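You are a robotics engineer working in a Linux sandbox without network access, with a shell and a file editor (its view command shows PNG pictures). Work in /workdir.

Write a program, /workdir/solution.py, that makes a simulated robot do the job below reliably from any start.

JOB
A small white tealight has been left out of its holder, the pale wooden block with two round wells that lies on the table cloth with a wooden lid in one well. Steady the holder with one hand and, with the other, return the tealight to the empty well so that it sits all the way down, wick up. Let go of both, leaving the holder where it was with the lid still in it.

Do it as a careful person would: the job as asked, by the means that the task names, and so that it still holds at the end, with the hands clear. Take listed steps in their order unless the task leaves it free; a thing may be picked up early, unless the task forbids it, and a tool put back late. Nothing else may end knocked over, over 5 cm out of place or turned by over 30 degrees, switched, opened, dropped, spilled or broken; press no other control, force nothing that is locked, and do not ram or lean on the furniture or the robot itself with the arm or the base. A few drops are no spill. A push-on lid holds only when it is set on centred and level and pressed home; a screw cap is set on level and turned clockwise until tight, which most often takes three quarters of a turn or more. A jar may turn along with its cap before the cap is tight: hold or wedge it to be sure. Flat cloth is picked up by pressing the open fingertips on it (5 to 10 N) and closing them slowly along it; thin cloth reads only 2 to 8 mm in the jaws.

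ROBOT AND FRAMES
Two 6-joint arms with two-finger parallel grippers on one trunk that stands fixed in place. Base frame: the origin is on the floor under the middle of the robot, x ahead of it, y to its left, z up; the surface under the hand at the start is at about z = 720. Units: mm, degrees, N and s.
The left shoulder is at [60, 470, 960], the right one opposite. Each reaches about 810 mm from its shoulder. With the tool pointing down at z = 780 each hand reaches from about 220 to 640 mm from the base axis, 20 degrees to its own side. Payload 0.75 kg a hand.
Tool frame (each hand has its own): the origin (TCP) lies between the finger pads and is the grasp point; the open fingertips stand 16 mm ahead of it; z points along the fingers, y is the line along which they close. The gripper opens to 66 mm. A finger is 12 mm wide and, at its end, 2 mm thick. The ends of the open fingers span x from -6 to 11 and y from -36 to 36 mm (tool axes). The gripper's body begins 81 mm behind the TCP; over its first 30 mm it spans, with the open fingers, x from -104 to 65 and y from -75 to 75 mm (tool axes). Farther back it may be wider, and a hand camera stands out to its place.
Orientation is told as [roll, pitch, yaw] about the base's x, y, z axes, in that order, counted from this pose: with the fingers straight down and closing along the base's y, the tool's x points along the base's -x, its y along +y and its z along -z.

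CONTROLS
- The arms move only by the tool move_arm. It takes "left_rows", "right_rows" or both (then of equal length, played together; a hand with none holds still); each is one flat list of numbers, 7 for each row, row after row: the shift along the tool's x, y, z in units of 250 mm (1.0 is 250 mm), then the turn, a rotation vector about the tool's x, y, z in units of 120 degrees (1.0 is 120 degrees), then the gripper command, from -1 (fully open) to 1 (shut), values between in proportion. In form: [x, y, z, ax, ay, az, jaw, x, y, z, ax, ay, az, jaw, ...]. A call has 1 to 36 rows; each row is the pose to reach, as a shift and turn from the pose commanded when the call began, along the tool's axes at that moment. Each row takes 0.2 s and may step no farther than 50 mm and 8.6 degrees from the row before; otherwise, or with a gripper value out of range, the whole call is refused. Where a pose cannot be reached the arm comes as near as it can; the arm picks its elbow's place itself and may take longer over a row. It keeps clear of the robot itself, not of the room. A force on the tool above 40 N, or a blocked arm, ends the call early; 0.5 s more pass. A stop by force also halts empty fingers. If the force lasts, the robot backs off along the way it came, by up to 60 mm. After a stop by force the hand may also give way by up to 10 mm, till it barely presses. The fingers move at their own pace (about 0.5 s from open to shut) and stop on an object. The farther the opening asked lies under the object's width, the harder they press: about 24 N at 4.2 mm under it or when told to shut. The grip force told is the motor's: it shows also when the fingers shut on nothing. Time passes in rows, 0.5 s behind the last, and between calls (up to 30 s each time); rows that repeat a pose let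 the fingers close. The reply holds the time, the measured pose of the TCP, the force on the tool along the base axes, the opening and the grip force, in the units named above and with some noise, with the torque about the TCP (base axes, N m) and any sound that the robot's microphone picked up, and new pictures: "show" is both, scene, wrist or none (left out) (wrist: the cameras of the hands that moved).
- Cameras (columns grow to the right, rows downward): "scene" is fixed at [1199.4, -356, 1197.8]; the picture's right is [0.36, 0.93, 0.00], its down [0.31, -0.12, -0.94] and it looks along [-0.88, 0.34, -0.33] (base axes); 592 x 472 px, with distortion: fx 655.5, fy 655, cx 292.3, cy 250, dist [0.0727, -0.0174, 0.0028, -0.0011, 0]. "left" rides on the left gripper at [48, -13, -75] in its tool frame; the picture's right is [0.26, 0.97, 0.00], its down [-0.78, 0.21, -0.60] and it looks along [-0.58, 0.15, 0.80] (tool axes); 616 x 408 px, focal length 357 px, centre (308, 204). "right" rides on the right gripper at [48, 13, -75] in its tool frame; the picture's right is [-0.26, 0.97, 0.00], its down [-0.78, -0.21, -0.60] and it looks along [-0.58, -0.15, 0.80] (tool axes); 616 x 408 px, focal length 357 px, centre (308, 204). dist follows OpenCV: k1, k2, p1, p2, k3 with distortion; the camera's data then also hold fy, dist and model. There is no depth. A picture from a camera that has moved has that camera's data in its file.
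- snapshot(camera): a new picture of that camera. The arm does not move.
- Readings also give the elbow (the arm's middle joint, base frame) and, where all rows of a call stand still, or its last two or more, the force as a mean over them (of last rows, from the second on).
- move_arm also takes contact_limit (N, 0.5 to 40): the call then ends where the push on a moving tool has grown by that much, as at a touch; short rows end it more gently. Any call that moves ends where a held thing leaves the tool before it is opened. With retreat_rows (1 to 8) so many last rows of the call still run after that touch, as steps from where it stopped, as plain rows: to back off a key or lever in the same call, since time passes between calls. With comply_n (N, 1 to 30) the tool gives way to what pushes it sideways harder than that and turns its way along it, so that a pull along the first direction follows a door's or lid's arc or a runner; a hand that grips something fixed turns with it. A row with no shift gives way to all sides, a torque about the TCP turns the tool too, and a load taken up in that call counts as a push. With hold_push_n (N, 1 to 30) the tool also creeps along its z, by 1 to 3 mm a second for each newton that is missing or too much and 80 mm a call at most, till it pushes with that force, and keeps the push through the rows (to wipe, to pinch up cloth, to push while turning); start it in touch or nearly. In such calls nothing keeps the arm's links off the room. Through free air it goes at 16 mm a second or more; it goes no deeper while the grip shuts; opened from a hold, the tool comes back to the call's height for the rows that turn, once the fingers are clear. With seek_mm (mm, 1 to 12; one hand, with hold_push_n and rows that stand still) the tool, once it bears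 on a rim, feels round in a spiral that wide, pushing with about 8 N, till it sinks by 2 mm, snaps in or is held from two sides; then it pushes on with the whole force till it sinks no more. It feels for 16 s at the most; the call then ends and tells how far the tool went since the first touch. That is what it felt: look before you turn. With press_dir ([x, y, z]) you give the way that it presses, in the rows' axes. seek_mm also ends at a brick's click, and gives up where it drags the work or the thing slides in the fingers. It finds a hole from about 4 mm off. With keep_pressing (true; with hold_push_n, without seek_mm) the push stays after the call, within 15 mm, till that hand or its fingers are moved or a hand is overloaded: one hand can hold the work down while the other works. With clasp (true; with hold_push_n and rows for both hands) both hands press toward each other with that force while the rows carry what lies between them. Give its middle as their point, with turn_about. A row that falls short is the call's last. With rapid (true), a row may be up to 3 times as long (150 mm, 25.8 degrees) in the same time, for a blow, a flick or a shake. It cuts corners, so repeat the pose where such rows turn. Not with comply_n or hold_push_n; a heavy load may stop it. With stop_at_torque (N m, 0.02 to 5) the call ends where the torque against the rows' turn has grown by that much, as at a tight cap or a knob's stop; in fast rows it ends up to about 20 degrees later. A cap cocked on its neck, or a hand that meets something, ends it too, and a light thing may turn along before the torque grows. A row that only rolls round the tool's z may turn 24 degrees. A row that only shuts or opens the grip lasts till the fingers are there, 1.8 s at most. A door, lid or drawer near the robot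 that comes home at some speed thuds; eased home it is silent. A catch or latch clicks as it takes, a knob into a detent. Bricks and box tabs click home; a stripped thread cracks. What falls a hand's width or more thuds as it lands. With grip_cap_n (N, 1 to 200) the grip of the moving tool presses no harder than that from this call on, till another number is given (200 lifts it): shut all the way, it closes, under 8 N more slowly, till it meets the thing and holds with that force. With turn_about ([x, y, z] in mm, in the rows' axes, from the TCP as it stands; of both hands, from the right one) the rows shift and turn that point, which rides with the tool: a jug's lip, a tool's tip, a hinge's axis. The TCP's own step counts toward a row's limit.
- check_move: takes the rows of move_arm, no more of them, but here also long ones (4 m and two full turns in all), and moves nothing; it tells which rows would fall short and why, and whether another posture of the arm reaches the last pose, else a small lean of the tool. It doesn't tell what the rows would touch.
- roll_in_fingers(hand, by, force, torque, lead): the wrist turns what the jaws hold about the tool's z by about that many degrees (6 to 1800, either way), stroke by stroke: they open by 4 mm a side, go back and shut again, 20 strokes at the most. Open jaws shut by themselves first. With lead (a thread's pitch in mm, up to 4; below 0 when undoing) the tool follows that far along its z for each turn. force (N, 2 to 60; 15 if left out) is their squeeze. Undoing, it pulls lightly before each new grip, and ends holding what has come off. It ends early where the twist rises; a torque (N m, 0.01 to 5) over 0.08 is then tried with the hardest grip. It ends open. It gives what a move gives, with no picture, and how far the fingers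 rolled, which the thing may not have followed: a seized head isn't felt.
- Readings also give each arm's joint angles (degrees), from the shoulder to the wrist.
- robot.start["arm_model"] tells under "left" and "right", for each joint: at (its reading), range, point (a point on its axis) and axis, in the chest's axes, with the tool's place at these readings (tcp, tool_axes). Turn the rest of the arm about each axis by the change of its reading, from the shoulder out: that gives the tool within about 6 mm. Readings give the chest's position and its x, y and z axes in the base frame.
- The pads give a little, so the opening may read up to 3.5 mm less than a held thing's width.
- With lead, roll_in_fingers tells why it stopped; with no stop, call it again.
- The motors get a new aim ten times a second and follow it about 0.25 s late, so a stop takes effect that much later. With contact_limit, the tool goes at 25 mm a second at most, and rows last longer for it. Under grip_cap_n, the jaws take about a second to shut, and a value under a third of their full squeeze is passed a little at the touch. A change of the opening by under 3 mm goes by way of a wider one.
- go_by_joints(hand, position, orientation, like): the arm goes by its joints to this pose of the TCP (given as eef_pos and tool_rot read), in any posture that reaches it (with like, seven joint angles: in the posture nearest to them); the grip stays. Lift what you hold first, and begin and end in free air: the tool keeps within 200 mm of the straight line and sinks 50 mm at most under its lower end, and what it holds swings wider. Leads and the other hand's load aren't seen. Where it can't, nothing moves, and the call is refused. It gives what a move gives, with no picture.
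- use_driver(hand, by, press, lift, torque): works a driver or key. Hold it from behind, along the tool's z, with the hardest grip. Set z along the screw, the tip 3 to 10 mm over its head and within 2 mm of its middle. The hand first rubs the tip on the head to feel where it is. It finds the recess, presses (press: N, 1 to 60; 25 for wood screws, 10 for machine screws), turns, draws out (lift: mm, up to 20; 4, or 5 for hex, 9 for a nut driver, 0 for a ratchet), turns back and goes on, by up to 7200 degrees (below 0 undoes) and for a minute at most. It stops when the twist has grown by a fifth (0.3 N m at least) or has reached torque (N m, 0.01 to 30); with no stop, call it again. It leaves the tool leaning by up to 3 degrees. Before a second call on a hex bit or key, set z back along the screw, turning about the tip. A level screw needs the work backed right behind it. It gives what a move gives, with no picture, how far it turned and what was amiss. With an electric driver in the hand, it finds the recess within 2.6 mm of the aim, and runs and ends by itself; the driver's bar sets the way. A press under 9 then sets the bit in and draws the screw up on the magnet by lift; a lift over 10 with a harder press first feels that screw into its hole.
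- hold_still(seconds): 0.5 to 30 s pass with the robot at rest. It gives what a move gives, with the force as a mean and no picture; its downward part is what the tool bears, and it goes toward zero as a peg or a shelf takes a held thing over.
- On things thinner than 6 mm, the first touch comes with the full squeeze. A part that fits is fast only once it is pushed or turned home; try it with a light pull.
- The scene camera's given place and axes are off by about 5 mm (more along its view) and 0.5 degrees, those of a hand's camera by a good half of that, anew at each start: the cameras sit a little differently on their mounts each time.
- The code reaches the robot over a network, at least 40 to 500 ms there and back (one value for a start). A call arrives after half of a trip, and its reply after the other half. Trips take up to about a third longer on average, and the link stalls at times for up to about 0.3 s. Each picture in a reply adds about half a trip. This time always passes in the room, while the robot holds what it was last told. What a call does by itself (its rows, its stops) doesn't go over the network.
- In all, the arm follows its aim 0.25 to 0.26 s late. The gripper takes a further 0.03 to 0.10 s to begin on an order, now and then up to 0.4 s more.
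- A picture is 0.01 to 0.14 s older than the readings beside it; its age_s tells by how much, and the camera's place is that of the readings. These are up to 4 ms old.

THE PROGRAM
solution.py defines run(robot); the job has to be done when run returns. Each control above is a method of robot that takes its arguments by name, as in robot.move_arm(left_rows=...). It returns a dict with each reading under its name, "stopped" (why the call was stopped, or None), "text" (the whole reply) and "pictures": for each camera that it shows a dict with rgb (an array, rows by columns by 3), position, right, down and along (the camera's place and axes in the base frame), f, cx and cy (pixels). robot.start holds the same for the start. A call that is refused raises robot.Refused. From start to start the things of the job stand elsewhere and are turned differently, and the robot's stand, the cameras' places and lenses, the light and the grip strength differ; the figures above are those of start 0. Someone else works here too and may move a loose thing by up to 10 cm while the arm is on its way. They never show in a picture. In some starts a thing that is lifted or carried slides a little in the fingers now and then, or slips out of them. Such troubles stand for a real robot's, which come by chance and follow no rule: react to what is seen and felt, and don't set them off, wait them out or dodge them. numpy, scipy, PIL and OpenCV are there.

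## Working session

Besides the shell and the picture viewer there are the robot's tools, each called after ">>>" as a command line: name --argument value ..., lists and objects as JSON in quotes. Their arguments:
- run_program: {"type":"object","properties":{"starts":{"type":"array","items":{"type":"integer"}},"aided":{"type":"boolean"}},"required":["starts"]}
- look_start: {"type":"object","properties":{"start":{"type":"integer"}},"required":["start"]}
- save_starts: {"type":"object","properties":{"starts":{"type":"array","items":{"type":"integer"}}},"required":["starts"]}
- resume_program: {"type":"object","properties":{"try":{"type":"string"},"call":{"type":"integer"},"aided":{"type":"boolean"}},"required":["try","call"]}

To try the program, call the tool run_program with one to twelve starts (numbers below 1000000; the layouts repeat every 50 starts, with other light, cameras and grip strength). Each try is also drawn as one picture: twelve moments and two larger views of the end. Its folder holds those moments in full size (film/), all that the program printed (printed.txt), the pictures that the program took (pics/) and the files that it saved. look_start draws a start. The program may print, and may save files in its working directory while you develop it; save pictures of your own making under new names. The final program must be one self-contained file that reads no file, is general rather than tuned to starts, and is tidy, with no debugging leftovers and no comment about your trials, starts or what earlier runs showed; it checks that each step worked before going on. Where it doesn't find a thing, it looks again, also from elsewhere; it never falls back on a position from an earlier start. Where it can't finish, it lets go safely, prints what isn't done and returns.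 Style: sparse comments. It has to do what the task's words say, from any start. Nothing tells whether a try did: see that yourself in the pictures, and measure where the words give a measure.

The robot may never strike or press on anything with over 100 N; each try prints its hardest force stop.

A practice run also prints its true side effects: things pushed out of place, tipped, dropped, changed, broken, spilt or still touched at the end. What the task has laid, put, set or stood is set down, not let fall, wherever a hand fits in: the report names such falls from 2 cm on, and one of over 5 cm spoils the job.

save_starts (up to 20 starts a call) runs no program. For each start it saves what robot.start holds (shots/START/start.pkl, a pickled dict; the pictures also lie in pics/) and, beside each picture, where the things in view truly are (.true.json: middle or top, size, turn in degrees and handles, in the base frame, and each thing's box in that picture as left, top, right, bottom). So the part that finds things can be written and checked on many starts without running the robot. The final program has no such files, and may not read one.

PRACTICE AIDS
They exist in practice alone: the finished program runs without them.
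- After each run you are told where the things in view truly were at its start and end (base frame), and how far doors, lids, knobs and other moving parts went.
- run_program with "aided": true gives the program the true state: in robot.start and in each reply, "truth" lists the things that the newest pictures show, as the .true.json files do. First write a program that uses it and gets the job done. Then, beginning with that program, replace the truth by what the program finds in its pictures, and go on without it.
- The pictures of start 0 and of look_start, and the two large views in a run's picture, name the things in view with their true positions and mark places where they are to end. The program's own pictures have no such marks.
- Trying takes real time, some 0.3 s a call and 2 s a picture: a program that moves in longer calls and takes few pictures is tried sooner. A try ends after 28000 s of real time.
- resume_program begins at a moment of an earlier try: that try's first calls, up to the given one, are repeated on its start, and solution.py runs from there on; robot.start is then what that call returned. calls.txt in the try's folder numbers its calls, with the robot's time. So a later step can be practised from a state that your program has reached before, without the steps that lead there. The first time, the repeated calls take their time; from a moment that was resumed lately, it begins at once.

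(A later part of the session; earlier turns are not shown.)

View /workdir/runs/002_start0/film.png

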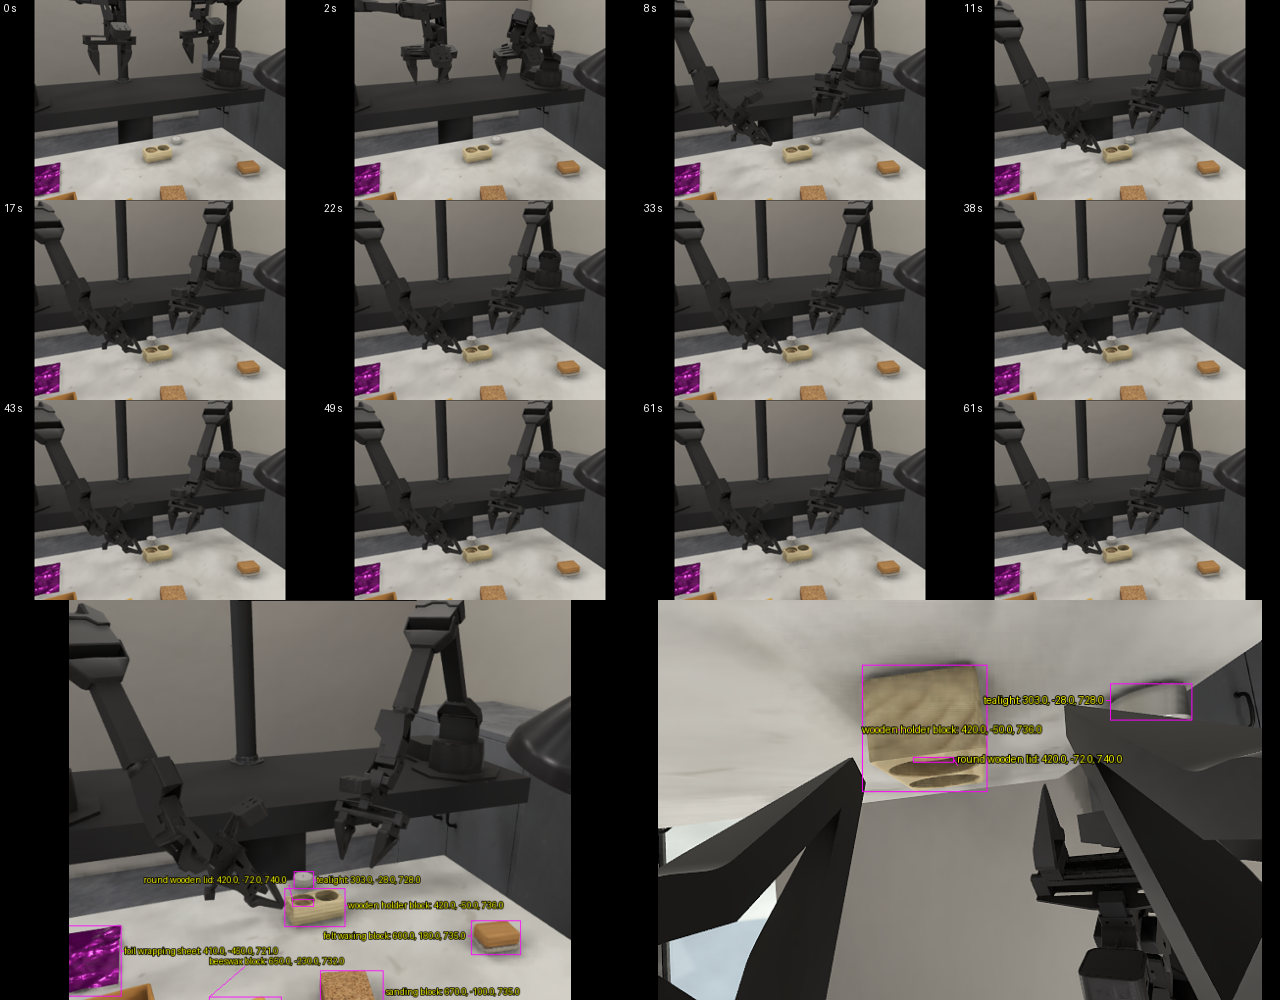

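```bash
cd /workdir; cat > dev/mont.py <<'E'
import sys
from PIL import Image
out, cols = sys.argv[1], int(sys.argv[2])
ims = [Image.open(f).convert('RGB') for f in sys.argv[3:]]
w = max(i.size[0] for i in ims); h = max(i.size[1] for i in ims)
M = Image.new('RGB', (w * cols, h * ((len(ims) + cols - 1) // cols)))
for i, im in enumerate(ims): M.paste(im, ((i % cols) * w, (i // cols) * h))
M.save(out)
E
P=runs/002_start0/pics; python3 dev/mont.py /tmp/a.png 2 $P/001_left.png $P/001_right.png $P/002_left.png $P/002_right.png $P/003_left.png $P/003_right.png $P/005_left.png $P/005_right.png
```

```text
(no output)
```

View /tmp/a.png

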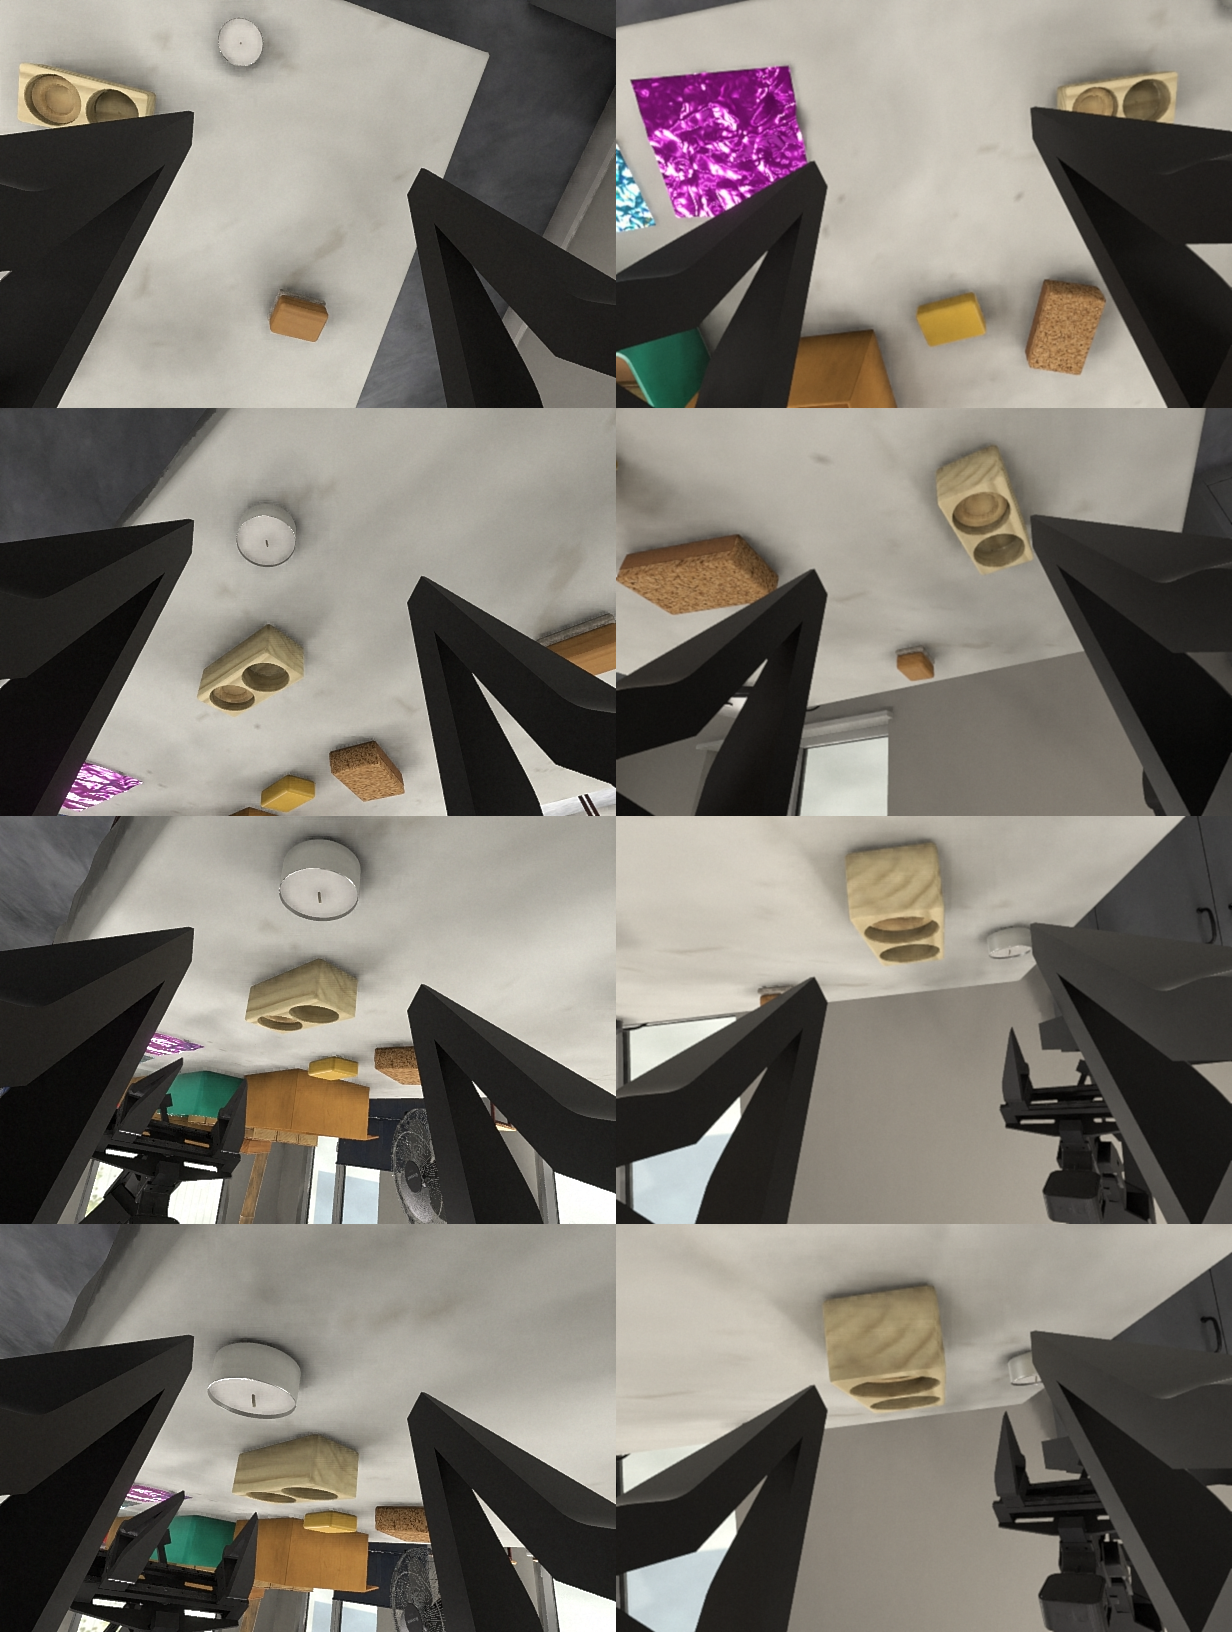

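```bash
cd /workdir; python3 -c "
import cv2,numpy as np
P='runs/002_start0/pics/'
def c(f,x,y,w=140,h=110):
    im=cv2.imread(P+f)[max(0,y-h//2):max(0,y-h//2)+h,x-w//2:x+w//2]
    return cv2.resize(im[::-1,::-1],None,fx=4,fy=4,interpolation=cv2.INTER_CUBIC)
a=np.hstack([c('002_left.png',266,128),c('003_left.png',320,64),c('005_left.png',254,156)])
b=np.hstack([c('002_left.png',252,260),c('002_right.png',368,100),c('003_right.png',278,100)])
cv2.imwrite('/tmp/a.png',np.vstack([a,b]))
"
```

```text
(no output)
```

View /tmp/a.png

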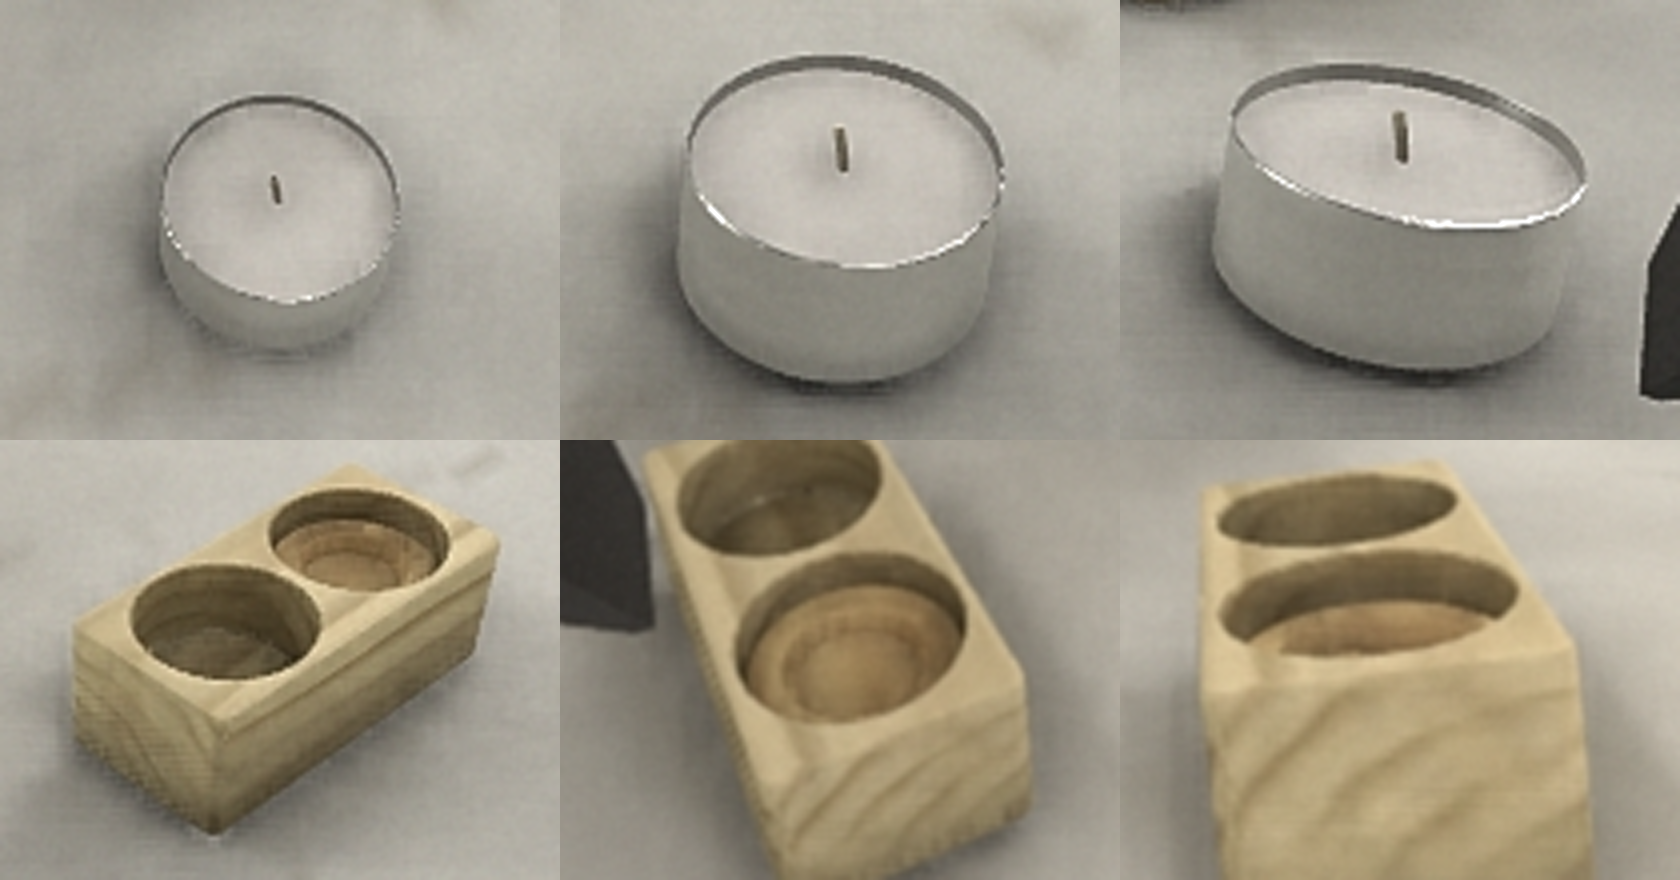

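```bash
cd /workdir; cat > dev/t_fing.py <<'E'
import pickle,numpy as np,cv2
from scipy.spatial.transform import Rotation as Ro
np.set_printoptions(precision=1,suppress=True,linewidth=170)
R0=np.diag([-1,1,-1.])
rows=[]
for h in ['left','right']:
    tiles=[]
    for s in [0,1,2,3]:
        d=pickle.load(open(f'shots/{s}/start.pkl','rb'))
        R=Ro.from_euler('xyz',d[h+'_tool_rot'],degrees=True).as_matrix()@R0
        p=d['pictures'][h]; im=p['rgb'][...,::-1].copy()
        Rc=np.c_[p['right'],p['down'],p['along']]
        im=cv2.resize(np.clip(im.astype(float)*2.2,0,255).astype(np.uint8),None,fx=2,fy=2,interpolation=cv2.INTER_CUBIC)
        for y in (-33,33):
            for x in (-6,6):
                for z in (16,0):
                    q=Rc.T@(R@[x,y,z]+d[h+'_eef_pos']-p['position']); uv=q[:2]/q[2]*p['f']+[p['cx'],p['cy']]
                    cv2.circle(im,tuple(np.round(uv*2+.5).astype(int)),3,(0,0,255) if z else (0,255,0),-1)
        tiles.append(im[140:500,280:960])
    rows+= [np.hstack(tiles[:2]),np.hstack(tiles[2:])]
cv2.imwrite('/tmp/a.png',np.vstack(rows[:3]))
E
python3 dev/t_fing.py
```

```text
(no output)
```

View /tmp/a.png

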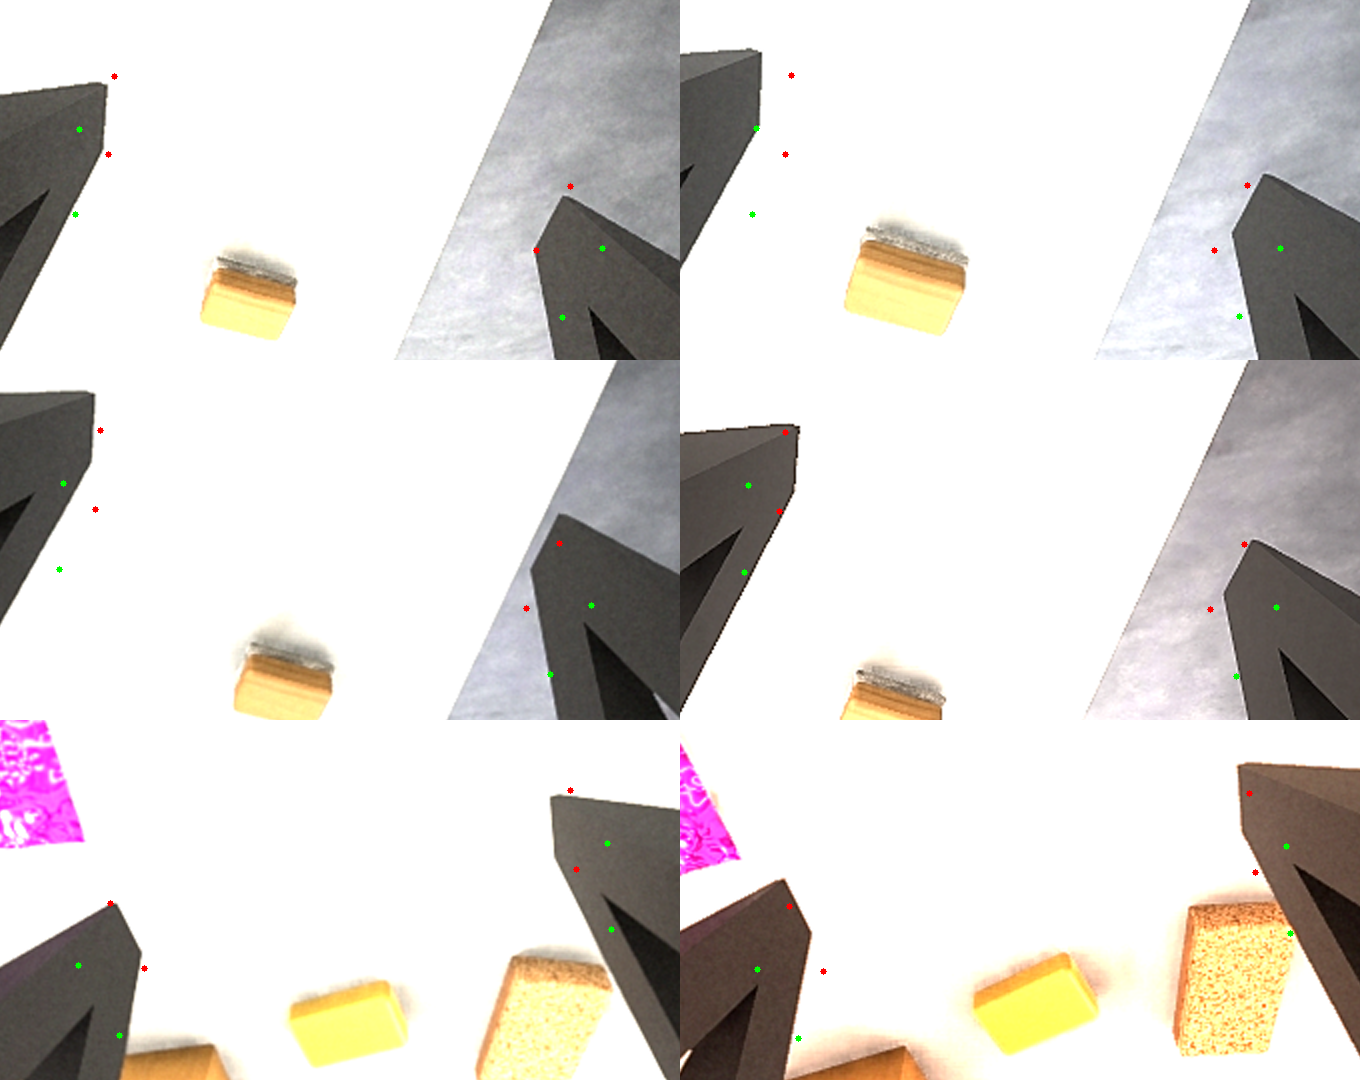

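```bash
cd /workdir; cat > dev/fingcal.py <<'E'
import pickle,numpy as np,cv2
from scipy.spatial.transform import Rotation as Ro
from scipy.optimize import least_squares
np.set_printoptions(precision=2,suppress=True,linewidth=170)
R0=np.diag([-1,1,-1.])
from scipy.ndimage import map_coordinates
# silhouette: back edge (-x), tip, front edge (+x)
def segs(par,side):
    xa,xb,yb,sa,sbx,sby=par
    A=np.array([xa,33*side,16.]);B=np.array([xb,33*side,16.]);Cc=np.array([xb,yb*side,16.])
    return [(A+np.array([-sa,0,-1])*2,A+np.array([-sa,0,-1])*40),(A+(B-A)*.15,A+(B-A)*.85),(Cc+np.array([sbx,sby*side,-1])*2,Cc+np.array([sbx,sby*side,-1])*35)]
data=[]
for s in range(20):
    d=pickle.load(open(f'shots/{s}/start.pkl','rb'))
    for h in ['left','right']:
        R=Ro.from_euler('xyz',d[h+'_tool_rot'],degrees=True).as_matrix()@R0
        p=d['pictures'][h]
        data.append(dict(s=s,h=h,L=cv2.GaussianBlur(p['rgb'].astype(np.float32).mean(2),(0,0),.7),Rc=R.T@np.c_[p['right'],p['down'],p['along']],C=R.T@(p['position']-d[h+'_eef_pos']),f=p['f']))
def proj(D,X,e):
    q=(X-D['C']-e[:3])@(Ro.from_rotvec(e[3:],degrees=True).as_matrix()@D['Rc']); return q[:,:2]/q[:,2:]*D['f']+[307.5,203.5]
def pts(par):
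    X=[];T=[];O=[]
    for side in(-1,1):
        for k,(a,b) in enumerate(segs(par,side)):
            n=[12,8,12][k]
            X+=list(np.linspace(a,b,n));T+=[(b-a)/np.linalg.norm(b-a)]*n;O+=[[(-1,0,0),(0,0,1),(1,0,0)][k]]*n
    return np.array(X),np.array(T),np.array(O,float)
def normals(D,par,e):
    X,T,O=pts(par);u=proj(D,X,e);t=proj(D,X+T,e)-u;o=proj(D,X+O,e)-u
    n=np.c_[-t[:,1],t[:,0]];n/=np.linalg.norm(n,axis=1)[:,None];n*=np.sign((n*o).sum(1))[:,None];return u,n
def match(D,par,e,r):
    u,n=normals(D,par,e);k=np.arange(-r,r+.01,.25)
    P=u[:,None]+k[None,:,None]*n[:,None];v=map_coordinates(D['L'],[P[...,1],P[...,0]],order=1,mode='nearest')
    g=np.gradient(v,axis=1);i=g.argmax(1);D['tg']=u+k[i][:,None]*n;D['n']=n;D['w']=(g.max(1)>1.)*1.
par=np.array([-5,5,35,.1,.3,.3])
for D in data:
    best=None
    for dx in np.arange(-10,10.1,1):
        pass
    u,n=normals(D,par,np.zeros(6));gx=cv2.Sobel(cv2.GaussianBlur(D['L'],(0,0),2),cv2.CV_32F,1,0);gy=cv2.Sobel(cv2.GaussianBlur(D['L'],(0,0),2),cv2.CV_32F,0,1)
    D['e']=np.zeros(6)
def res(D,par,e):
    return np.r_[((proj(D,pts(par)[0],e)-D['tg'])*D['n']).sum(1)*D['w']/.4,e[:3]/3,e[3:]/.4]
for it,r in enumerate([30,20,12,8,5,3,3,2,2]):
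    for D in data:
        match(D,par,D['e'],r);D['e']=least_squares(lambda e:res(D,par,e),D['e'],loss='soft_l1').x
    if it>=2:
        from scipy.sparse import lil_matrix
        m=len(res(data[0],par,data[0]['e']));S=lil_matrix((m*len(data),6+6*len(data)));S[:,:6]=1
        for i in range(len(data)):S[i*m:(i+1)*m,6+6*i:12+6*i]=1
        o=least_squares(lambda x:np.concatenate([res(D,x[:6],x[6+6*i:12+6*i]) for i,D in enumerate(data)]),np.r_[par,np.concatenate([D['e'] for D in data])],jac_sparsity=S,loss='soft_l1',max_nfev=15,x_scale='jac')
        par=o.x[:6]
        for i,D in enumerate(data):D['e']=o.x[6+6*i:12+6*i]
        print(it,par,o.cost)
E=np.array([D['e'] for D in data]);print(E[::2].mean(0),E[1::2].mean(0),E.std(0))
for D in data[:14]:print(D['s'],D['h'],D['e'],np.sqrt(np.mean(res(D,par,D['e'])[:-6]**2))*.4,D['w'].sum())
print(np.mean([res(D,par,D['e'])[:-6]*.4 for D in data[::2]],0))
E
time python3 dev/fingcal.py
```

```text
2 [-1.99  8.15 34.09  0.16  0.26  0.22] 2588.2480265969266
3 [-2.07  8.14 33.84  0.16  0.26  0.23] 1819.7026613355245
4 [-2.18  8.03 33.84  0.16  0.27  0.22] 1056.7461371215768
5 [-2.26  7.96 33.87  0.16  0.27  0.22] 876.7492319651071
6 [-2.31  7.96 33.71  0.16  0.27  0.22] 763.0650930082675
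7 [-2.34  7.98 33.51  0.16  0.27  0.22] 695.212382246017
8 [-2.37  7.97 33.38  0.16  0.27  0.22] 677.1895146352945
[-0.05  3.85 -2.03  1.65 -0.04  0.62] [ 0.39 -3.97 -2.1  -1.78 -0.1  -1.12] [2.06 4.77 3.31 1.75 0.36 2.15]
0 left [ 2.4   3.99 -0.83  1.84  0.56  0.34] 0.18766389134795147 64.0
0 right [ 4.2  -2.4  -6.55 -1.83  0.28 -0.72] 0.24963697974842347 64.0
1 left [-2.91  4.82  6.22  1.47 -0.3   0.55] 0.2995135164424068 64.0
1 right [-0.32 -2.77 -4.23 -1.55 -0.25 -0.57] 0.20852771624080374 64.0
2 left [-1.27  4.25 -2.08  1.66 -0.45  0.15] 0.22705624531112495 64.0
2 right [ 3.14 -2.85 -5.31 -2.12  0.47 -0.47] 0.17310043364024086 64.0
3 left [ 1.09  2.53 -2.69  2.13  0.25  0.49] 0.19575098985956602 64.0
3 right [ 0.17 -4.03  2.32 -1.5   0.42 -0.64] 0.3771470647986097 64.0
4 left [ 1.03  3.58 -8.74  2.02 -0.32  1.48] 0.2465320422921008 50.0
4 right [ 2.68 -3.19 -3.98 -1.93  0.28 -0.51] 0.3147152578359092 64.0
5 left [-2.43  2.79  0.28  1.8  -0.48  0.47] 0.23960566879277723 64.0
5 right [-1.25 -3.91  0.39 -1.44 -0.29 -0.35] 0.25099874530125554 64.0
6 left [ 1.    3.87 -2.02  1.6   0.    0.56] 0.18710224323635383 64.0
6 right [-1.04 -0.52 -2.07 -2.06 -0.51 -0.78] 0.17965691817405982 64.0
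[-0.21 -0.21 -0.17 -0.17 -0.12 -0.05 -0.05  0.01  0.04  0.08  0.12  0.08  0.02  0.02  0.04  0.09  0.16 -0.01  0.08  0.05  0.1   0.01 -0.05 -0.07  0.02 -0.04 -0.12  0.04
  0.04 -0.01  0.1  -0.02 -0.14  0.1   0.06  0.01 -0.01  0.02 -0.05 -0.04  0.01 -0.06 -0.07 -0.08 -0.11 -0.03 -0.02 -0.02 -0.01  0.12  0.06  0.09  0.05 -0.01 -0.02 -0.09
 -0.05 -0.07  0.02 -0.1   0.02 -0.01  0.02  0.04]
real	0m21.788s
user	0m21.698s
sys	0m0.184s
```

```bash
cd /workdir; python3 - <<'E'
s=open('dev/fingcal.py').read()
s=s.replace("xa,xb,yb,sa,sbx,sby=par","xa,xb,yb,sa,sbx,sby,say,dz,dy,ya=par")
s=s.replace("A=np.array([xa,33*side,16.]);B=np.array([xb,33*side,16.]);Cc=np.array([xb,yb*side,16.])","A=np.array([xa,(ya-dy)*side,16.-dz]);B=np.array([xb,(ya+dy)*side,16.+dz]);Cc=np.array([xb,yb*side,16.+dz])")
s=s.replace("[-sa,0,-1]","[-sa,say*side,-1]")
s=s.replace("par=np.array([-5,5,35,.1,.3,.3])","par=np.array([-4,6,35,.16,.27,.22,0,0,0,33.]);NP=len(par)")
s=s.replace("S=lil_matrix((m*len(data),6+6*len(data)));S[:,:6]=1","S=lil_matrix((m*len(data),NP+6*len(data)));S[:,:NP]=1").replace("6+6*i:12+6*i","NP+6*i:NP+6+6*i").replace("x[:6]","x[:NP]").replace("par=o.x[:6]","par=o.x[:NP]")
s=s.replace("g=np.gradient(v,axis=1);i=g.argmax(1)","g=np.gradient(np.log(v+15),axis=1)*50;i=g.argmax(1)")
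s=s.replace("[30,20,12,8,5,3,3,2,2]","[40,30,20,12,8,5,3,3,2,2]").replace("max_nfev=15","max_nfev=40")
s=s.replace("for D in data[:14]","for D in data").replace("print(np.mean([res","#")
open('dev/fingcal.py','w').write(s)
E
time python3 dev/fingcal.py
```

```text
2 [-2.09  7.32 34.54  0.36  0.21  0.4   0.1   0.19  0.1  32.88] 1493.723646633222
3 [-1.22  8.1  34.57  0.37  0.21  0.4   0.1   0.29  0.13 32.81] 897.3933322626874
4 [-1.14  8.29 34.18  0.36  0.21  0.4   0.1   0.29  0.13 32.81] 754.7755437511116
5 [-1.08  8.32 34.46  0.36  0.21  0.41  0.1   0.25  0.11 32.79] 634.6672022974449
6 [-1.    8.46 34.22  0.36  0.21  0.4   0.1   0.26  0.11 32.79] 601.2265685182738
7 [-0.96  8.37 34.69  0.37  0.21  0.4   0.1   0.25  0.11 32.78] 587.8211358831386
8 [-1.02  8.46 34.24  0.36  0.21  0.41  0.1   0.22  0.1  32.79] 598.7732754753446
9 [-0.93  8.41 34.53  0.36  0.21  0.4   0.1   0.27  0.12 32.78] 593.1344666214973
[-0.15  0.37  0.7   0.03  0.02 -0.02] [ 0.17  0.08 -0.    0.02 -0.01  0.1 ] [2.3  1.66 2.71 0.15 0.18 0.16]
0 left [ 3.37  0.23  1.38 -0.08  0.17 -0.33] 0.2848147713132926 64.0
0 right [ 4.98  1.19 -4.33 -0.09  0.08 -0.12] 0.299165588914626 63.0
1 left [-2.86  2.15  7.47 -0.    0.    0.08] 0.24586825084213393 64.0
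1 right [-0.3   0.65 -2.76  0.13 -0.02  0.01] 0.29011769564674006 64.0
2 left [-1.18  1.65 -0.9   0.24 -0.18 -0.19] 0.2547964442063508 64.0
2 right [ 4.    1.31 -2.93 -0.09  0.13  0.26] 0.31223970086022423 63.0
3 left [ 1.56 -1.21 -0.92  0.25  0.18 -0.16] 0.26596241740914384 64.0
3 right [ 0.57 -0.97  4.12  0.13  0.47 -0.13] 0.36448045185435485 64.0
4 left [-1.66 -2.24  0.43  0.16 -0.16  0.09] 0.3155780980610675 64.0
4 right [ 3.18  0.31 -1.88 -0.2   0.24  0.09] 0.306692441791992 64.0
5 left [-2.63 -0.64  1.64 -0.02 -0.13 -0.1 ] 0.29286510656596126 64.0
5 right [-1.29 -0.72  1.79  0.2   0.02  0.2 ] 0.2966243312814958 64.0
6 left [ 1.66  0.48 -0.26 -0.11 -0.15 -0.01] 0.2706225866524606 64.0
6 right [-1.23  3.6  -0.29  0.04 -0.21 -0.05] 0.28425133411268916 64.0
7 left [ 1.17  0.77 -1.54 -0.22 -0.   -0.32] 0.281464726285302 64.0
7 right [-3.94 -1.16  1.55  0.07 -0.07  0.02] 0.29309758333599367 64.0
8 left [-0.02  0.01  0.16  0.23  0.05  0.18] 0.30817392718800046 64.0
8 right [ 0.38  3.67 -1.47 -0.19 -0.    0.01] 0.3664901943953197 64.0
9 left [ 1.29 -1.05 -0.95  0.25  0.11  0.13] 0.2607567771259027 64.0
9 right [ 0.91  0.74 -2.78  0.28  0.03  0.03] 0.28766607036937736 64.0
10 left [-3.58  1.61  1.46 -0.18 -0.31  0.28] 0.2836954294846732 64.0
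10 right [ 0.5   0.04  2.38  0.14 -0.02  0.45] 0.2812410347794732 64.0
11 left [-1.21  0.93  1.06 -0.13 -0.09  0.04] 0.29539882170225423 64.0
11 right [-0.89  0.72  4.78 -0.04 -0.11  0.14] 0.27377328643236315 64.0
12 left [ 0.3   1.23  0.6  -0.08  0.37  0.04] 0.3109535597494025 64.0
12 right [-3.57 -1.92  5.61  0.24 -0.33  0.27] 0.2631651687604639 64.0
13 left [-2.18  1.47  4.47  0.01  0.11 -0.12] 0.29445122104361715 64.0
13 right [-5.39 -4.09  5.4   0.14  0.07  0.12] 0.2659021965418263 64.0
14 left [ 0.88 -2.65 -2.37  0.07  0.24 -0.16] 0.268307422865456 64.0
14 right [-0.87 -1.35  1.23 -0.29  0.01  0.18] 0.2988408308306704 64.0
15 left [ 0.32  0.94 -0.12  0.13  0.09  0.22] 0.3321933350639199 64.0
15 right [ 4.21  0.95 -3.42 -0.12  0.12  0.03] 0.38167362805926164 64.0
16 left [ 1.91  1.62  1.24 -0.08 -0.2  -0.14] 0.3093499704535243 64.0
16 right [ 2.99  2.86 -3.81  0.16 -0.23  0.17] 0.3055990509413285 64.0
17 left [-0.96  1.42  1.94  0.06 -0.09 -0.05] 0.26397438084630154 64.0
17 right [ 0.07 -3.06 -0.36  0.13 -0.25  0.25] 0.34429372549383547 64.0
18 left [-1.2   0.74  1.31  0.04  0.11 -0.02] 0.2547228005212628 64.0
18 right [-0.51  0.11 -1.01 -0.22  0.01  0.03] 0.29651480362351823 64.0
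19 left [ 2.08 -0.1  -1.99  0.16  0.34  0.06] 0.23340245625818695 64.0
19 right [-0.32 -1.24 -1.89  0.03 -0.16  0.07] 0.28401533551006475 64.0
real	0m46.163s
user	0m46.205s
sys	0m0.116s
```

```bash
cd /workdir; cat > dev/vis.py <<'E'
import cv2
import numpy as np
from scipy.spatial.transform import Rotation

TABLE_Z = 720.0
BLOCK = np.array([92.0, 45.0, 33.0])
BLOCK_ROUND = 1.0
WELL_R, WELL_X, WELL_DEPTH = 20.0, 21.5, 18.0
CUP_R, CUP_H, WAX_DROP, WICK_H = 19.0, 16.0, 2.0, 5.0
EX, EY, UP = np.eye(3)
LIGHT, WARM = 0, 1


def unit(v):
    return v / (np.linalg.norm(v, axis=-1, keepdims=True) + 1e-12)


def turn(rotvec_deg):
    return Rotation.from_rotvec(rotvec_deg, degrees=True).as_matrix()


def turn_of(R):
    return Rotation.from_matrix(R).as_rotvec(degrees=True)


def sample(image, uv):
    """Bilinear samples of a float image at points of any shape (..., 2)."""
    flat = uv.reshape(-1, 2).astype(np.float32)
    grid = np.resize(flat, (len(flat) // 1024 + 1, 1024, 2))
    out = cv2.remap(image, grid, None, cv2.INTER_LINEAR, borderMode=cv2.BORDER_REPLICATE)
    return out.reshape(-1)[:len(flat)].reshape(uv.shape[:-1])


class View:
    """A picture and its camera, with colours taken relative to the cloth."""

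    def __init__(self, pic, C=None, R=None):
        self.C = np.array(pic['position'], float) if C is None else C
        self.R = camera_axes(pic) if R is None else R
        self.f = np.array([pic['f'], pic.get('fy') or pic['f']], float)
        self.c = np.array([pic['cx'], pic['cy']]) - 0.5
        self.dist = pic.get('dist')
        rgb = cv2.GaussianBlur(np.asarray(pic['rgb'], np.float32), (0, 0), 0.6)
        self.size = np.array(rgb.shape[1::-1])
        rgb /= self.cloth_colour(rgb)
        self.light = rgb @ np.float32([0.3, 0.55, 0.15])
        self.warm = (rgb[..., 0] + rgb[..., 1]) / 2 - rgb[..., 2]
        self.red = rgb[..., 0] - rgb[..., 1]
        dark = (self.light < 0.36) & (cv2.blur(self.warm, (3, 3)) < 0.06)
        dark = cv2.morphologyEx(dark.astype(np.uint8), cv2.MORPH_OPEN, np.ones((7, 7), np.uint8))
        self.hidden = cv2.dilate(dark, np.ones((7, 7), np.uint8)).astype(np.float32)

    def cloth_colour(self, rgb):
        u, v = np.meshgrid(np.arange(2, self.size[0], 5), np.arange(2, self.size[1], 5))
        P = self.on_plane(np.stack([u, v], -1).astype(float), TABLE_Z)
        near = (abs(P[..., 0] - 480) < 230) & (abs(P[..., 1]) < 280)
        px = rgb[v, u][near] if near.sum() > 150 else rgb[v, u].reshape(-1, 3)
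        return np.maximum(np.median(px[px[:, 2] >= np.percentile(px[:, 2], 65)], 0), 20)

    def depth(self, P):
        return (P - self.C) @ self.R[:, 2]

    def project(self, P):
        q = (P - self.C) @ self.R
        xy = q[..., :2] / np.maximum(q[..., 2:], 1.0)
        if self.dist is not None:
            k1, k2, p1, p2, k3 = self.dist
            x, y = xy[..., 0], xy[..., 1]
            r2 = np.minimum(x * x + y * y, 1.5)
            xy = xy * (1 + r2 * (k1 + r2 * (k2 + r2 * k3)))[..., None] + np.stack(
                [2 * p1 * x * y + p2 * (r2 + 2 * x * x), p1 * (r2 + 2 * y * y) + 2 * p2 * x * y], -1)
        return xy * self.f + self.c

    def on_plane(self, uv, z):
        xy = (uv - self.c) / self.f
        if self.dist is not None:
            xy = xy / (1 + self.dist[0] * (xy ** 2).sum(-1, keepdims=True))
        ray = np.concatenate([xy, np.ones_like(xy[..., :1])], -1) @ self.R.T
        return self.C + ray * ((z - self.C[2]) / np.minimum(ray[..., 2:], -1e-3))

    def sees(self, uv):
        inside = ((uv > 2) & (uv < self.size - 3)).all(-1)
        return inside & (sample(self.hidden, uv) < 0.5)


def camera_axes(pic):
    return Rotation.from_matrix(np.array([pic['right'], pic['down'], pic['along']], float).T).as_matrix()


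def edge(points, along, outward, channel, sign, weight=1.0, pad=0.0):
    """Rows of a model's edge: point, tangent, outward way, channel, sign of the step, weight, rounding."""
    n = len(points)
    return np.c_[points, np.broadcast_to(along, (n, 3)), np.broadcast_to(outward, (n, 3)),
                 np.tile([channel, sign, weight, pad], (n, 1))]


def arc(centre, radius, angles, channel, sign, weight=1.0):
    out = np.c_[np.cos(angles), np.sin(angles), np.zeros(len(angles))]
    return edge(centre + radius * out, np.cross(UP, out), out, channel, sign, weight)


def holder_edges(eye):
    """Origin in the middle of the top face, x along the block."""
    angles = np.linspace(0, 2 * np.pi, 48, endpoint=False)
    parts = [arc(s * WELL_X * EX, WELL_R, angles, LIGHT, 1) for s in (-1, 1)]
    middle, half = -UP * BLOCK[2] / 2, BLOCK / 2 - BLOCK_ROUND
    axes = np.eye(3)
    for k in range(3):
        i, j = (k + 1) % 3, (k + 2) % 3
        for si in (-1, 1):
            for sj in (-1, 1):
                rel = eye - middle
                if (si * rel[i] > half[i]) == (sj * rel[j] > half[j]):
                    continue
                at = middle + si * half[i] * axes[i] + sj * half[j] * axes[j]
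                steps = np.linspace(-1, 1, int(BLOCK[k] / 4))[:, None] * (half[k] - 2.5)
                weight = 0.4 if at[2] < -BLOCK[2] + 2 else 0.7
                parts.append(edge(at + steps * axes[k], axes[k], si * axes[i] + sj * axes[j],
                                  WARM, -1, weight, BLOCK_ROUND))
    return np.vstack(parts)


def place_edges(view, E, R, t):
    P = E[:, :3] @ R.T + t
    uv = view.project(P)
    along = view.project(P + 0.5 * E[:, 3:6] @ R.T) - uv
    out = view.project(P + 0.5 * E[:, 6:9] @ R.T) - uv
    normal = unit(np.c_[-along[:, 1], along[:, 0]])
    normal *= np.where((normal * out).sum(1) < 0, -1, 1)[:, None]
    pad = E[:, 12] * view.f[0] / np.maximum(view.depth(P), 1)
    return P, uv + pad[:, None] * normal, normal


def match_edges(view, E, uv, normal, reach):
    """Offset along each normal to the nearest strong step of the right sign, and its strength."""
    steps = np.arange(-reach - 2, reach + 2.01, 0.5)
    side = np.c_[-normal[:, 1], normal[:, 0]]
    grid = (uv[:, None, None] + steps[None, :, None, None] * normal[:, None, None]
            + np.array([-1.2, 0, 1.2])[None, None, :, None] * side[:, None, None])
    profile = np.where(E[:, 9, None] == WARM, 1.5 * sample(view.warm, grid).mean(2), sample(view.light, grid).mean(2))
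    slope = np.zeros_like(profile)
    slope[:, 2:-2] = (profile[:, 4:] + profile[:, 3:-1] - profile[:, 1:-3] - profile[:, :-4]) / 3
    slope *= E[:, 10, None]
    slope[sample(view.hidden, grid[:, :, 1]) > 0.5] = 0
    peak = np.zeros_like(slope, bool)
    peak[:, 3:-3] = (slope[:, 3:-3] >= slope[:, 2:-4]) & (slope[:, 3:-3] > slope[:, 4:-2])
    merit = np.where(peak, np.sqrt(np.maximum(slope, 0)) * np.exp(-0.5 * (steps / (reach + 1)) ** 2), 0)
    best = np.clip(merit.argmax(1), 1, len(steps) - 2)
    rows = np.arange(len(best))
    a, b, c = slope[rows, best - 1], slope[rows, best], slope[rows, best + 1]
    offset = steps[best] + 0.5 * np.clip(0.5 * (a - c) / np.minimum(a - 2 * b + c, -1e-6), -1, 1)
    return offset, np.where(merit.max(1) > 0, b, 0)


def slide_edges(view, E, uv, normal, reach):
    """The shift in the picture at which the model's edges meet most steps."""
    blur = max(1.0, reach / 14)
    k = np.arange(-reach, reach + 0.1, blur)
    shifts = np.stack(np.meshgrid(k, k), -1).reshape(-1, 2)
    total = np.zeros(len(shifts))
    for channel, image in ((LIGHT, view.light), (WARM, 1.5 * view.warm)):
        use = E[:, 9] == channel
        if use.any():
            image = cv2.GaussianBlur(image, (0, 0), blur)
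            at, n = uv[use] + shifts[:, None], normal[use] * blur
            step = (sample(image, at + n) - sample(image, at - n)) * E[use, 10] * view.sees(at)
            total += np.tanh(step / 0.08) @ E[use, 11]
    return shifts[np.argmax(total - 0.1 * total.max() * (shifts ** 2).sum(1) / reach ** 2)]


class Fit:
    def __init__(self, R, t, support=0.0, seen=0.0, cov=None):
        self.R, self.t, self.support, self.seen, self.cov = R, t, support, seen, cov


def fit_model(view, model, R, t, stiff, slide=0, reaches=(6, 4, 3, 2, 2), covered=None):
    """Fits a pose to the picture's edges; stiff is the 6 x 6 weight that holds it to the guess."""
    R0, t0 = R, t
    if slide:
        E = model(R.T @ (view.C - t))
        _, uv, normal = place_edges(view, E, R, t)
        t = t + view.R[:, :2] @ (slide_edges(view, E, uv, normal, slide) / view.f) * view.depth(t)
    for reach in reaches:
        E = model(R.T @ (view.C - t))
        P, uv, normal = place_edges(view, E, R, t)
        visible = view.sees(uv) if covered is None else view.sees(uv) & ~covered(P)
        offset, strength = match_edges(view, E, uv, normal, reach)
        weight = E[:, 11] * visible * np.clip((strength - 0.006) / 0.025, 0, 1)
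        J = np.stack([((view.project(P + 0.1 * a) - view.project(P)) * normal).sum(1) * 10 for a in np.eye(3)], 1)
        J = np.c_[J, np.radians(np.cross(P - t, J))]
        drift = np.r_[t - t0, turn_of(R @ R0.T)]
        step = np.zeros(6)
        for scale in np.array([1.0, 0.6, 0.4, 0.3]) * reach:
            w = weight / (1 + ((offset - J @ step) / scale) ** 2) ** 2
            A = J.T @ (J * w[:, None]) + stiff
            step = np.linalg.solve(A, J.T @ (w * offset) - stiff @ drift)
        R, t = turn(step[3:]) @ R, t + step[:3]
    agree = (abs(offset - J @ step) < 1.0) * weight
    fit = Fit(R, t, agree.sum() / max((E[:, 11] * visible).sum(), 1), visible.mean(), np.linalg.inv(A))
    fit.debug = (E, P, uv, normal, offset - J @ step, weight, J)
    return fit


def stiffness(shift, tilt, spin):
    shift = np.broadcast_to(shift, 3)
    return np.diag(1 / np.array([*shift, tilt, tilt, spin], float) ** 2)


def finger_edges(eye):
    """The outline of the open fingers' ends in the tool frame."""
    parts = []
    for s in (-1, 1):
        back, front = np.array([-0.95, 32.7 * s, 15.75]), np.array([8.4, 32.9 * s, 16.25])
        k = np.linspace(2, 38, 12)[:, None]
        way = np.array([-0.36, 0.1 * s, -1])
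        parts.append(edge(back + k * way, way, -EX, LIGHT, 1))
        parts.append(edge(np.linspace(back, front, 10)[1:-1], EX, UP, LIGHT, 1, 1.5))
        way = np.array([0.21, 0.4 * s, -1])
        parts.append(edge(front + [0, 1.55 * s, 0] + 0.9 * k * way, way, EX, LIGHT, 1))
    return np.vstack(parts)


def fit_mount(pic, p, R):
    """The hand camera's place and axes in the tool frame, from where it sees the open fingers."""
    view = View(pic)
    view.hidden[:] = 0
    view.light = np.log(view.light + 0.08) / 2
    fits = []
    for nearer in (0, -5, 5):
        t = p + nearer * view.R[:, 2]
        fits.append(fit_model(view, finger_edges, R, t, stiffness(4, 0.4, 0.4), slide=36, reaches=(8, 6, 4, 3, 2, 2)))
    fit = max(fits, key=lambda f: f.support)
    return fit.R.T @ (view.C - fit.t), fit.R.T @ view.R, fit.support
E
cat > dev/tools.py <<'E'
import json, pickle, glob, os, re, sys
import numpy as np, cv2
from scipy.spatial.transform import Rotation as Ro
np.set_printoptions(precision=2, suppress=True, linewidth=190)
R0 = np.diag([-1, 1, -1.])
NOM = {'left': (np.array([48, -12.8, -75.1]), np.array([0.256, 0.9667, 0.]), np.array([-0.5767, 0.153, 0.8025])),
       'right': (np.array([48, 12.8, -74.7]), np.array([-0.256, 0.9667, 0.]), np.array([-0.5767, -0.153, 0.8025]))}
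def load(png):
    p = json.load(open(png[:-4] + '.json')); p['rgb'] = cv2.imread(png)[..., ::-1].copy(); return p
def tool_of(d, h):
    return np.array(d[h + '_eef_pos'], float), Ro.from_euler('xyz', d[h + '_tool_rot'], degrees=True).as_matrix() @ R0
def truth_of(s):
    return {x['name']: x for x in json.load(open(f'shots/{s}/pics/000_scene.true.json'))['things']}
def draw(V, pic, fits, zoom=3, size=(200, 150), centre=None, flip=False, label=''):
    view, im = V, np.ascontiguousarray(pic['rgb'][..., ::-1])
    c = view.project(fits[0].t) if centre is None else np.array(centre)
    o = np.round(c - np.array(size) / 2)
    M = np.array([[zoom, 0, -o[0] * zoom], [0, zoom, -o[1] * zoom]], float)
    im = cv2.warpAffine(im, M, (int(size[0] * zoom), int(size[1] * zoom)), flags=cv2.INTER_CUBIC)
    for f in fits:
        E, P, uv, n, r, w, J = f.debug
        for u, ri, wi in zip(uv, r, w):
            col = (255, 0, 0) if wi < .1 else (0, 255, 0) if abs(ri) < 1 else (0, 0, 255)
            cv2.circle(im, tuple(np.round((u - o) * zoom * 8).astype(int)), 10, col, -1, cv2.LINE_AA, 3)
    if flip: im = np.ascontiguousarray(im[::-1, ::-1])
    cv2.putText(im, label, (4, 14), 0, .5, (255, 0, 255), 1)
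    return im
def mont(ims, cols, out='/tmp/a.png'):
    while len(ims) % cols: ims = ims + [np.zeros_like(ims[0])]
    cv2.imwrite(out, np.vstack([np.hstack(ims[i:i + cols]) for i in range(0, len(ims), cols)]))
E
cat > dev/t1.py <<'E'
import sys; sys.path.insert(0,'dev')
from tools import *; from vis import *
import time
for s in range(20):
    d=pickle.load(open(f'shots/{s}/start.pkl','rb'))
    o=[]
    for h in ['left','right']:
        p,R=tool_of(d,h);t0=time.time();C,Rc,sup=fit_mount(d['pictures'][h],p,R)
        o+=[C-R.T@(d['pictures'][h]['position']-p),round(sup,2)]
    print(s,*o,round(time.time()-t0,2))
ims=[]
for f in ['001_left','002_left','003_left','005_left','002_right','003_right','005_right','000_scene','000_left']:
    pic=load(f'runs/002_start0/pics/{f}.png');V=View(pic)
    R=turn([0,0,90]);t=np.array([420,-50,753.])
    F=fit_model(V,holder_edges,R,t,stiffness(20,4,10),slide=50,reaches=(10,8,6,4,3,2,2))
    print(f,F.t-t,turn_of(F.R@R.T),F.support,F.seen,np.sqrt(np.diag(F.cov)))
    ims.append(draw(V,pic,[F],flip='scene' not in f,label=f,size=(170,140),centre=V.project(F.t-[0,0,14])))
mont(ims,3)
E
python3 dev/t1.py
```

```text
0 [3.35 0.56 0.88] 1.0 [ 4.89  1.63 -4.85] 0.99 0.05
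1 [-3.01  1.81  7.17] 0.96 [-0.44  0.66 -3.21] 1.0 0.05
2 [-1.39  1.28 -1.29] 1.0 [ 3.89  1.33 -3.43] 1.0 0.05
3 [ 1.42 -1.63 -1.3 ] 1.0 [ 0.74 -0.9   3.83] 0.97 0.04
4 [-1.92 -2.59 -0.  ] 0.97 [ 3.24  0.72 -2.24] 1.0 0.04
5 [-2.83 -0.75  1.13] 1.0 [-1.32 -1.02  1.32] 0.97 0.04
6 [ 1.4   0.48 -0.76] 1.0 [-1.49  3.85 -0.71] 1.0 0.04
7 [ 1.12  1.18 -2.11] 1.0 [-4.02 -1.03  1.01] 1.0 0.04
8 [-0.12 -0.5  -0.28] 0.99 [ 0.24  4.01 -1.98] 0.97 0.04
9 [ 1.09 -1.62 -1.23] 1.0 [ 0.78  0.48 -3.38] 1.0 0.05
10 [-3.88  1.48  0.89] 1.0 [ 0.3  -0.38  1.6 ] 1.0 0.04
11 [-1.35  0.85  0.63] 1.0 [-1.18  0.84  4.28] 1.0 0.04
12 [0.43 1.19 0.28] 1.0 [-3.78 -2.32  4.94] 0.97 0.04
13 [-2.24  1.4   3.87] 1.0 [-5.37 -4.15  4.98] 1.0 0.04
14 [ 0.86 -2.76 -2.7 ] 1.0 [-1.07 -0.94  0.74] 1.0 0.04
15 [ 0.2   0.4  -0.43] 1.0 [ 4.09  1.27 -4.09] 1.0 0.04
16 [1.65 1.77 0.84] 0.97 [ 2.78  2.7  -4.62] 1.0 0.04
17 [-1.24  1.14  1.48] 1.0 [-0.12 -3.15 -1.08] 1.0 0.04
18 [-1.25  0.56  0.78] 1.0 [-0.8   0.64 -1.58] 1.0 0.04
19 [ 2.12 -0.55 -2.39] 1.0 [-0.39 -1.19 -2.45] 1.0 0.04
001_left [11.82  9.8  29.96] [-3.43 -1.05 -2.93] 0.5150985670990722 0.5388888888888889 [1.02 2.89 7.53 3.01 0.99 1.01]
002_left [  2.26 -13.31   6.89] [-3.67  1.23  1.11] 1.0 1.0 [0.75 1.   0.84 0.37 0.47 0.42]
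003_left [16.37 -1.04 10.92] [-2.67  0.63  2.89] 0.9861687413554634 1.0 [0.92 1.06 0.46 0.25 0.39 0.55]
005_left [16.83  0.79  9.18] [-2.25  0.55  3.4 ] 0.9861687413554634 1.0 [0.9  0.99 0.24 0.19 0.3  0.62]
002_right [15.46 11.16  2.41] [ 3.18  4.11 -7.07] 1.0 0.9833333333333333 [0.25 0.82 0.74 0.37 0.41 0.23]
003_right [21.4   6.2   8.13] [ 2.17  4.76 -6.75] 0.9933993399339934 1.0 [0.15 0.65 0.21 0.17 0.32 0.19]
005_right [20.77  5.77  5.09] [ 1.9   4.85 -6.82] 0.9775577557755777 1.0 [0.13 0.52 0.11 0.13 0.24 0.17]
000_scene [-14.22  -5.46  -5.07] [-0.17 -0.32  0.27] 1.0 1.0 [4.28 1.61 2.46 0.59 0.67 1.15]
000_left [ -7.73 -23.59   7.45] [-4.05  1.64 -0.16] 0.9977039061767757 0.8277777777777777 [0.57 0.8  1.43 0.75 0.6  0.4 ]
```

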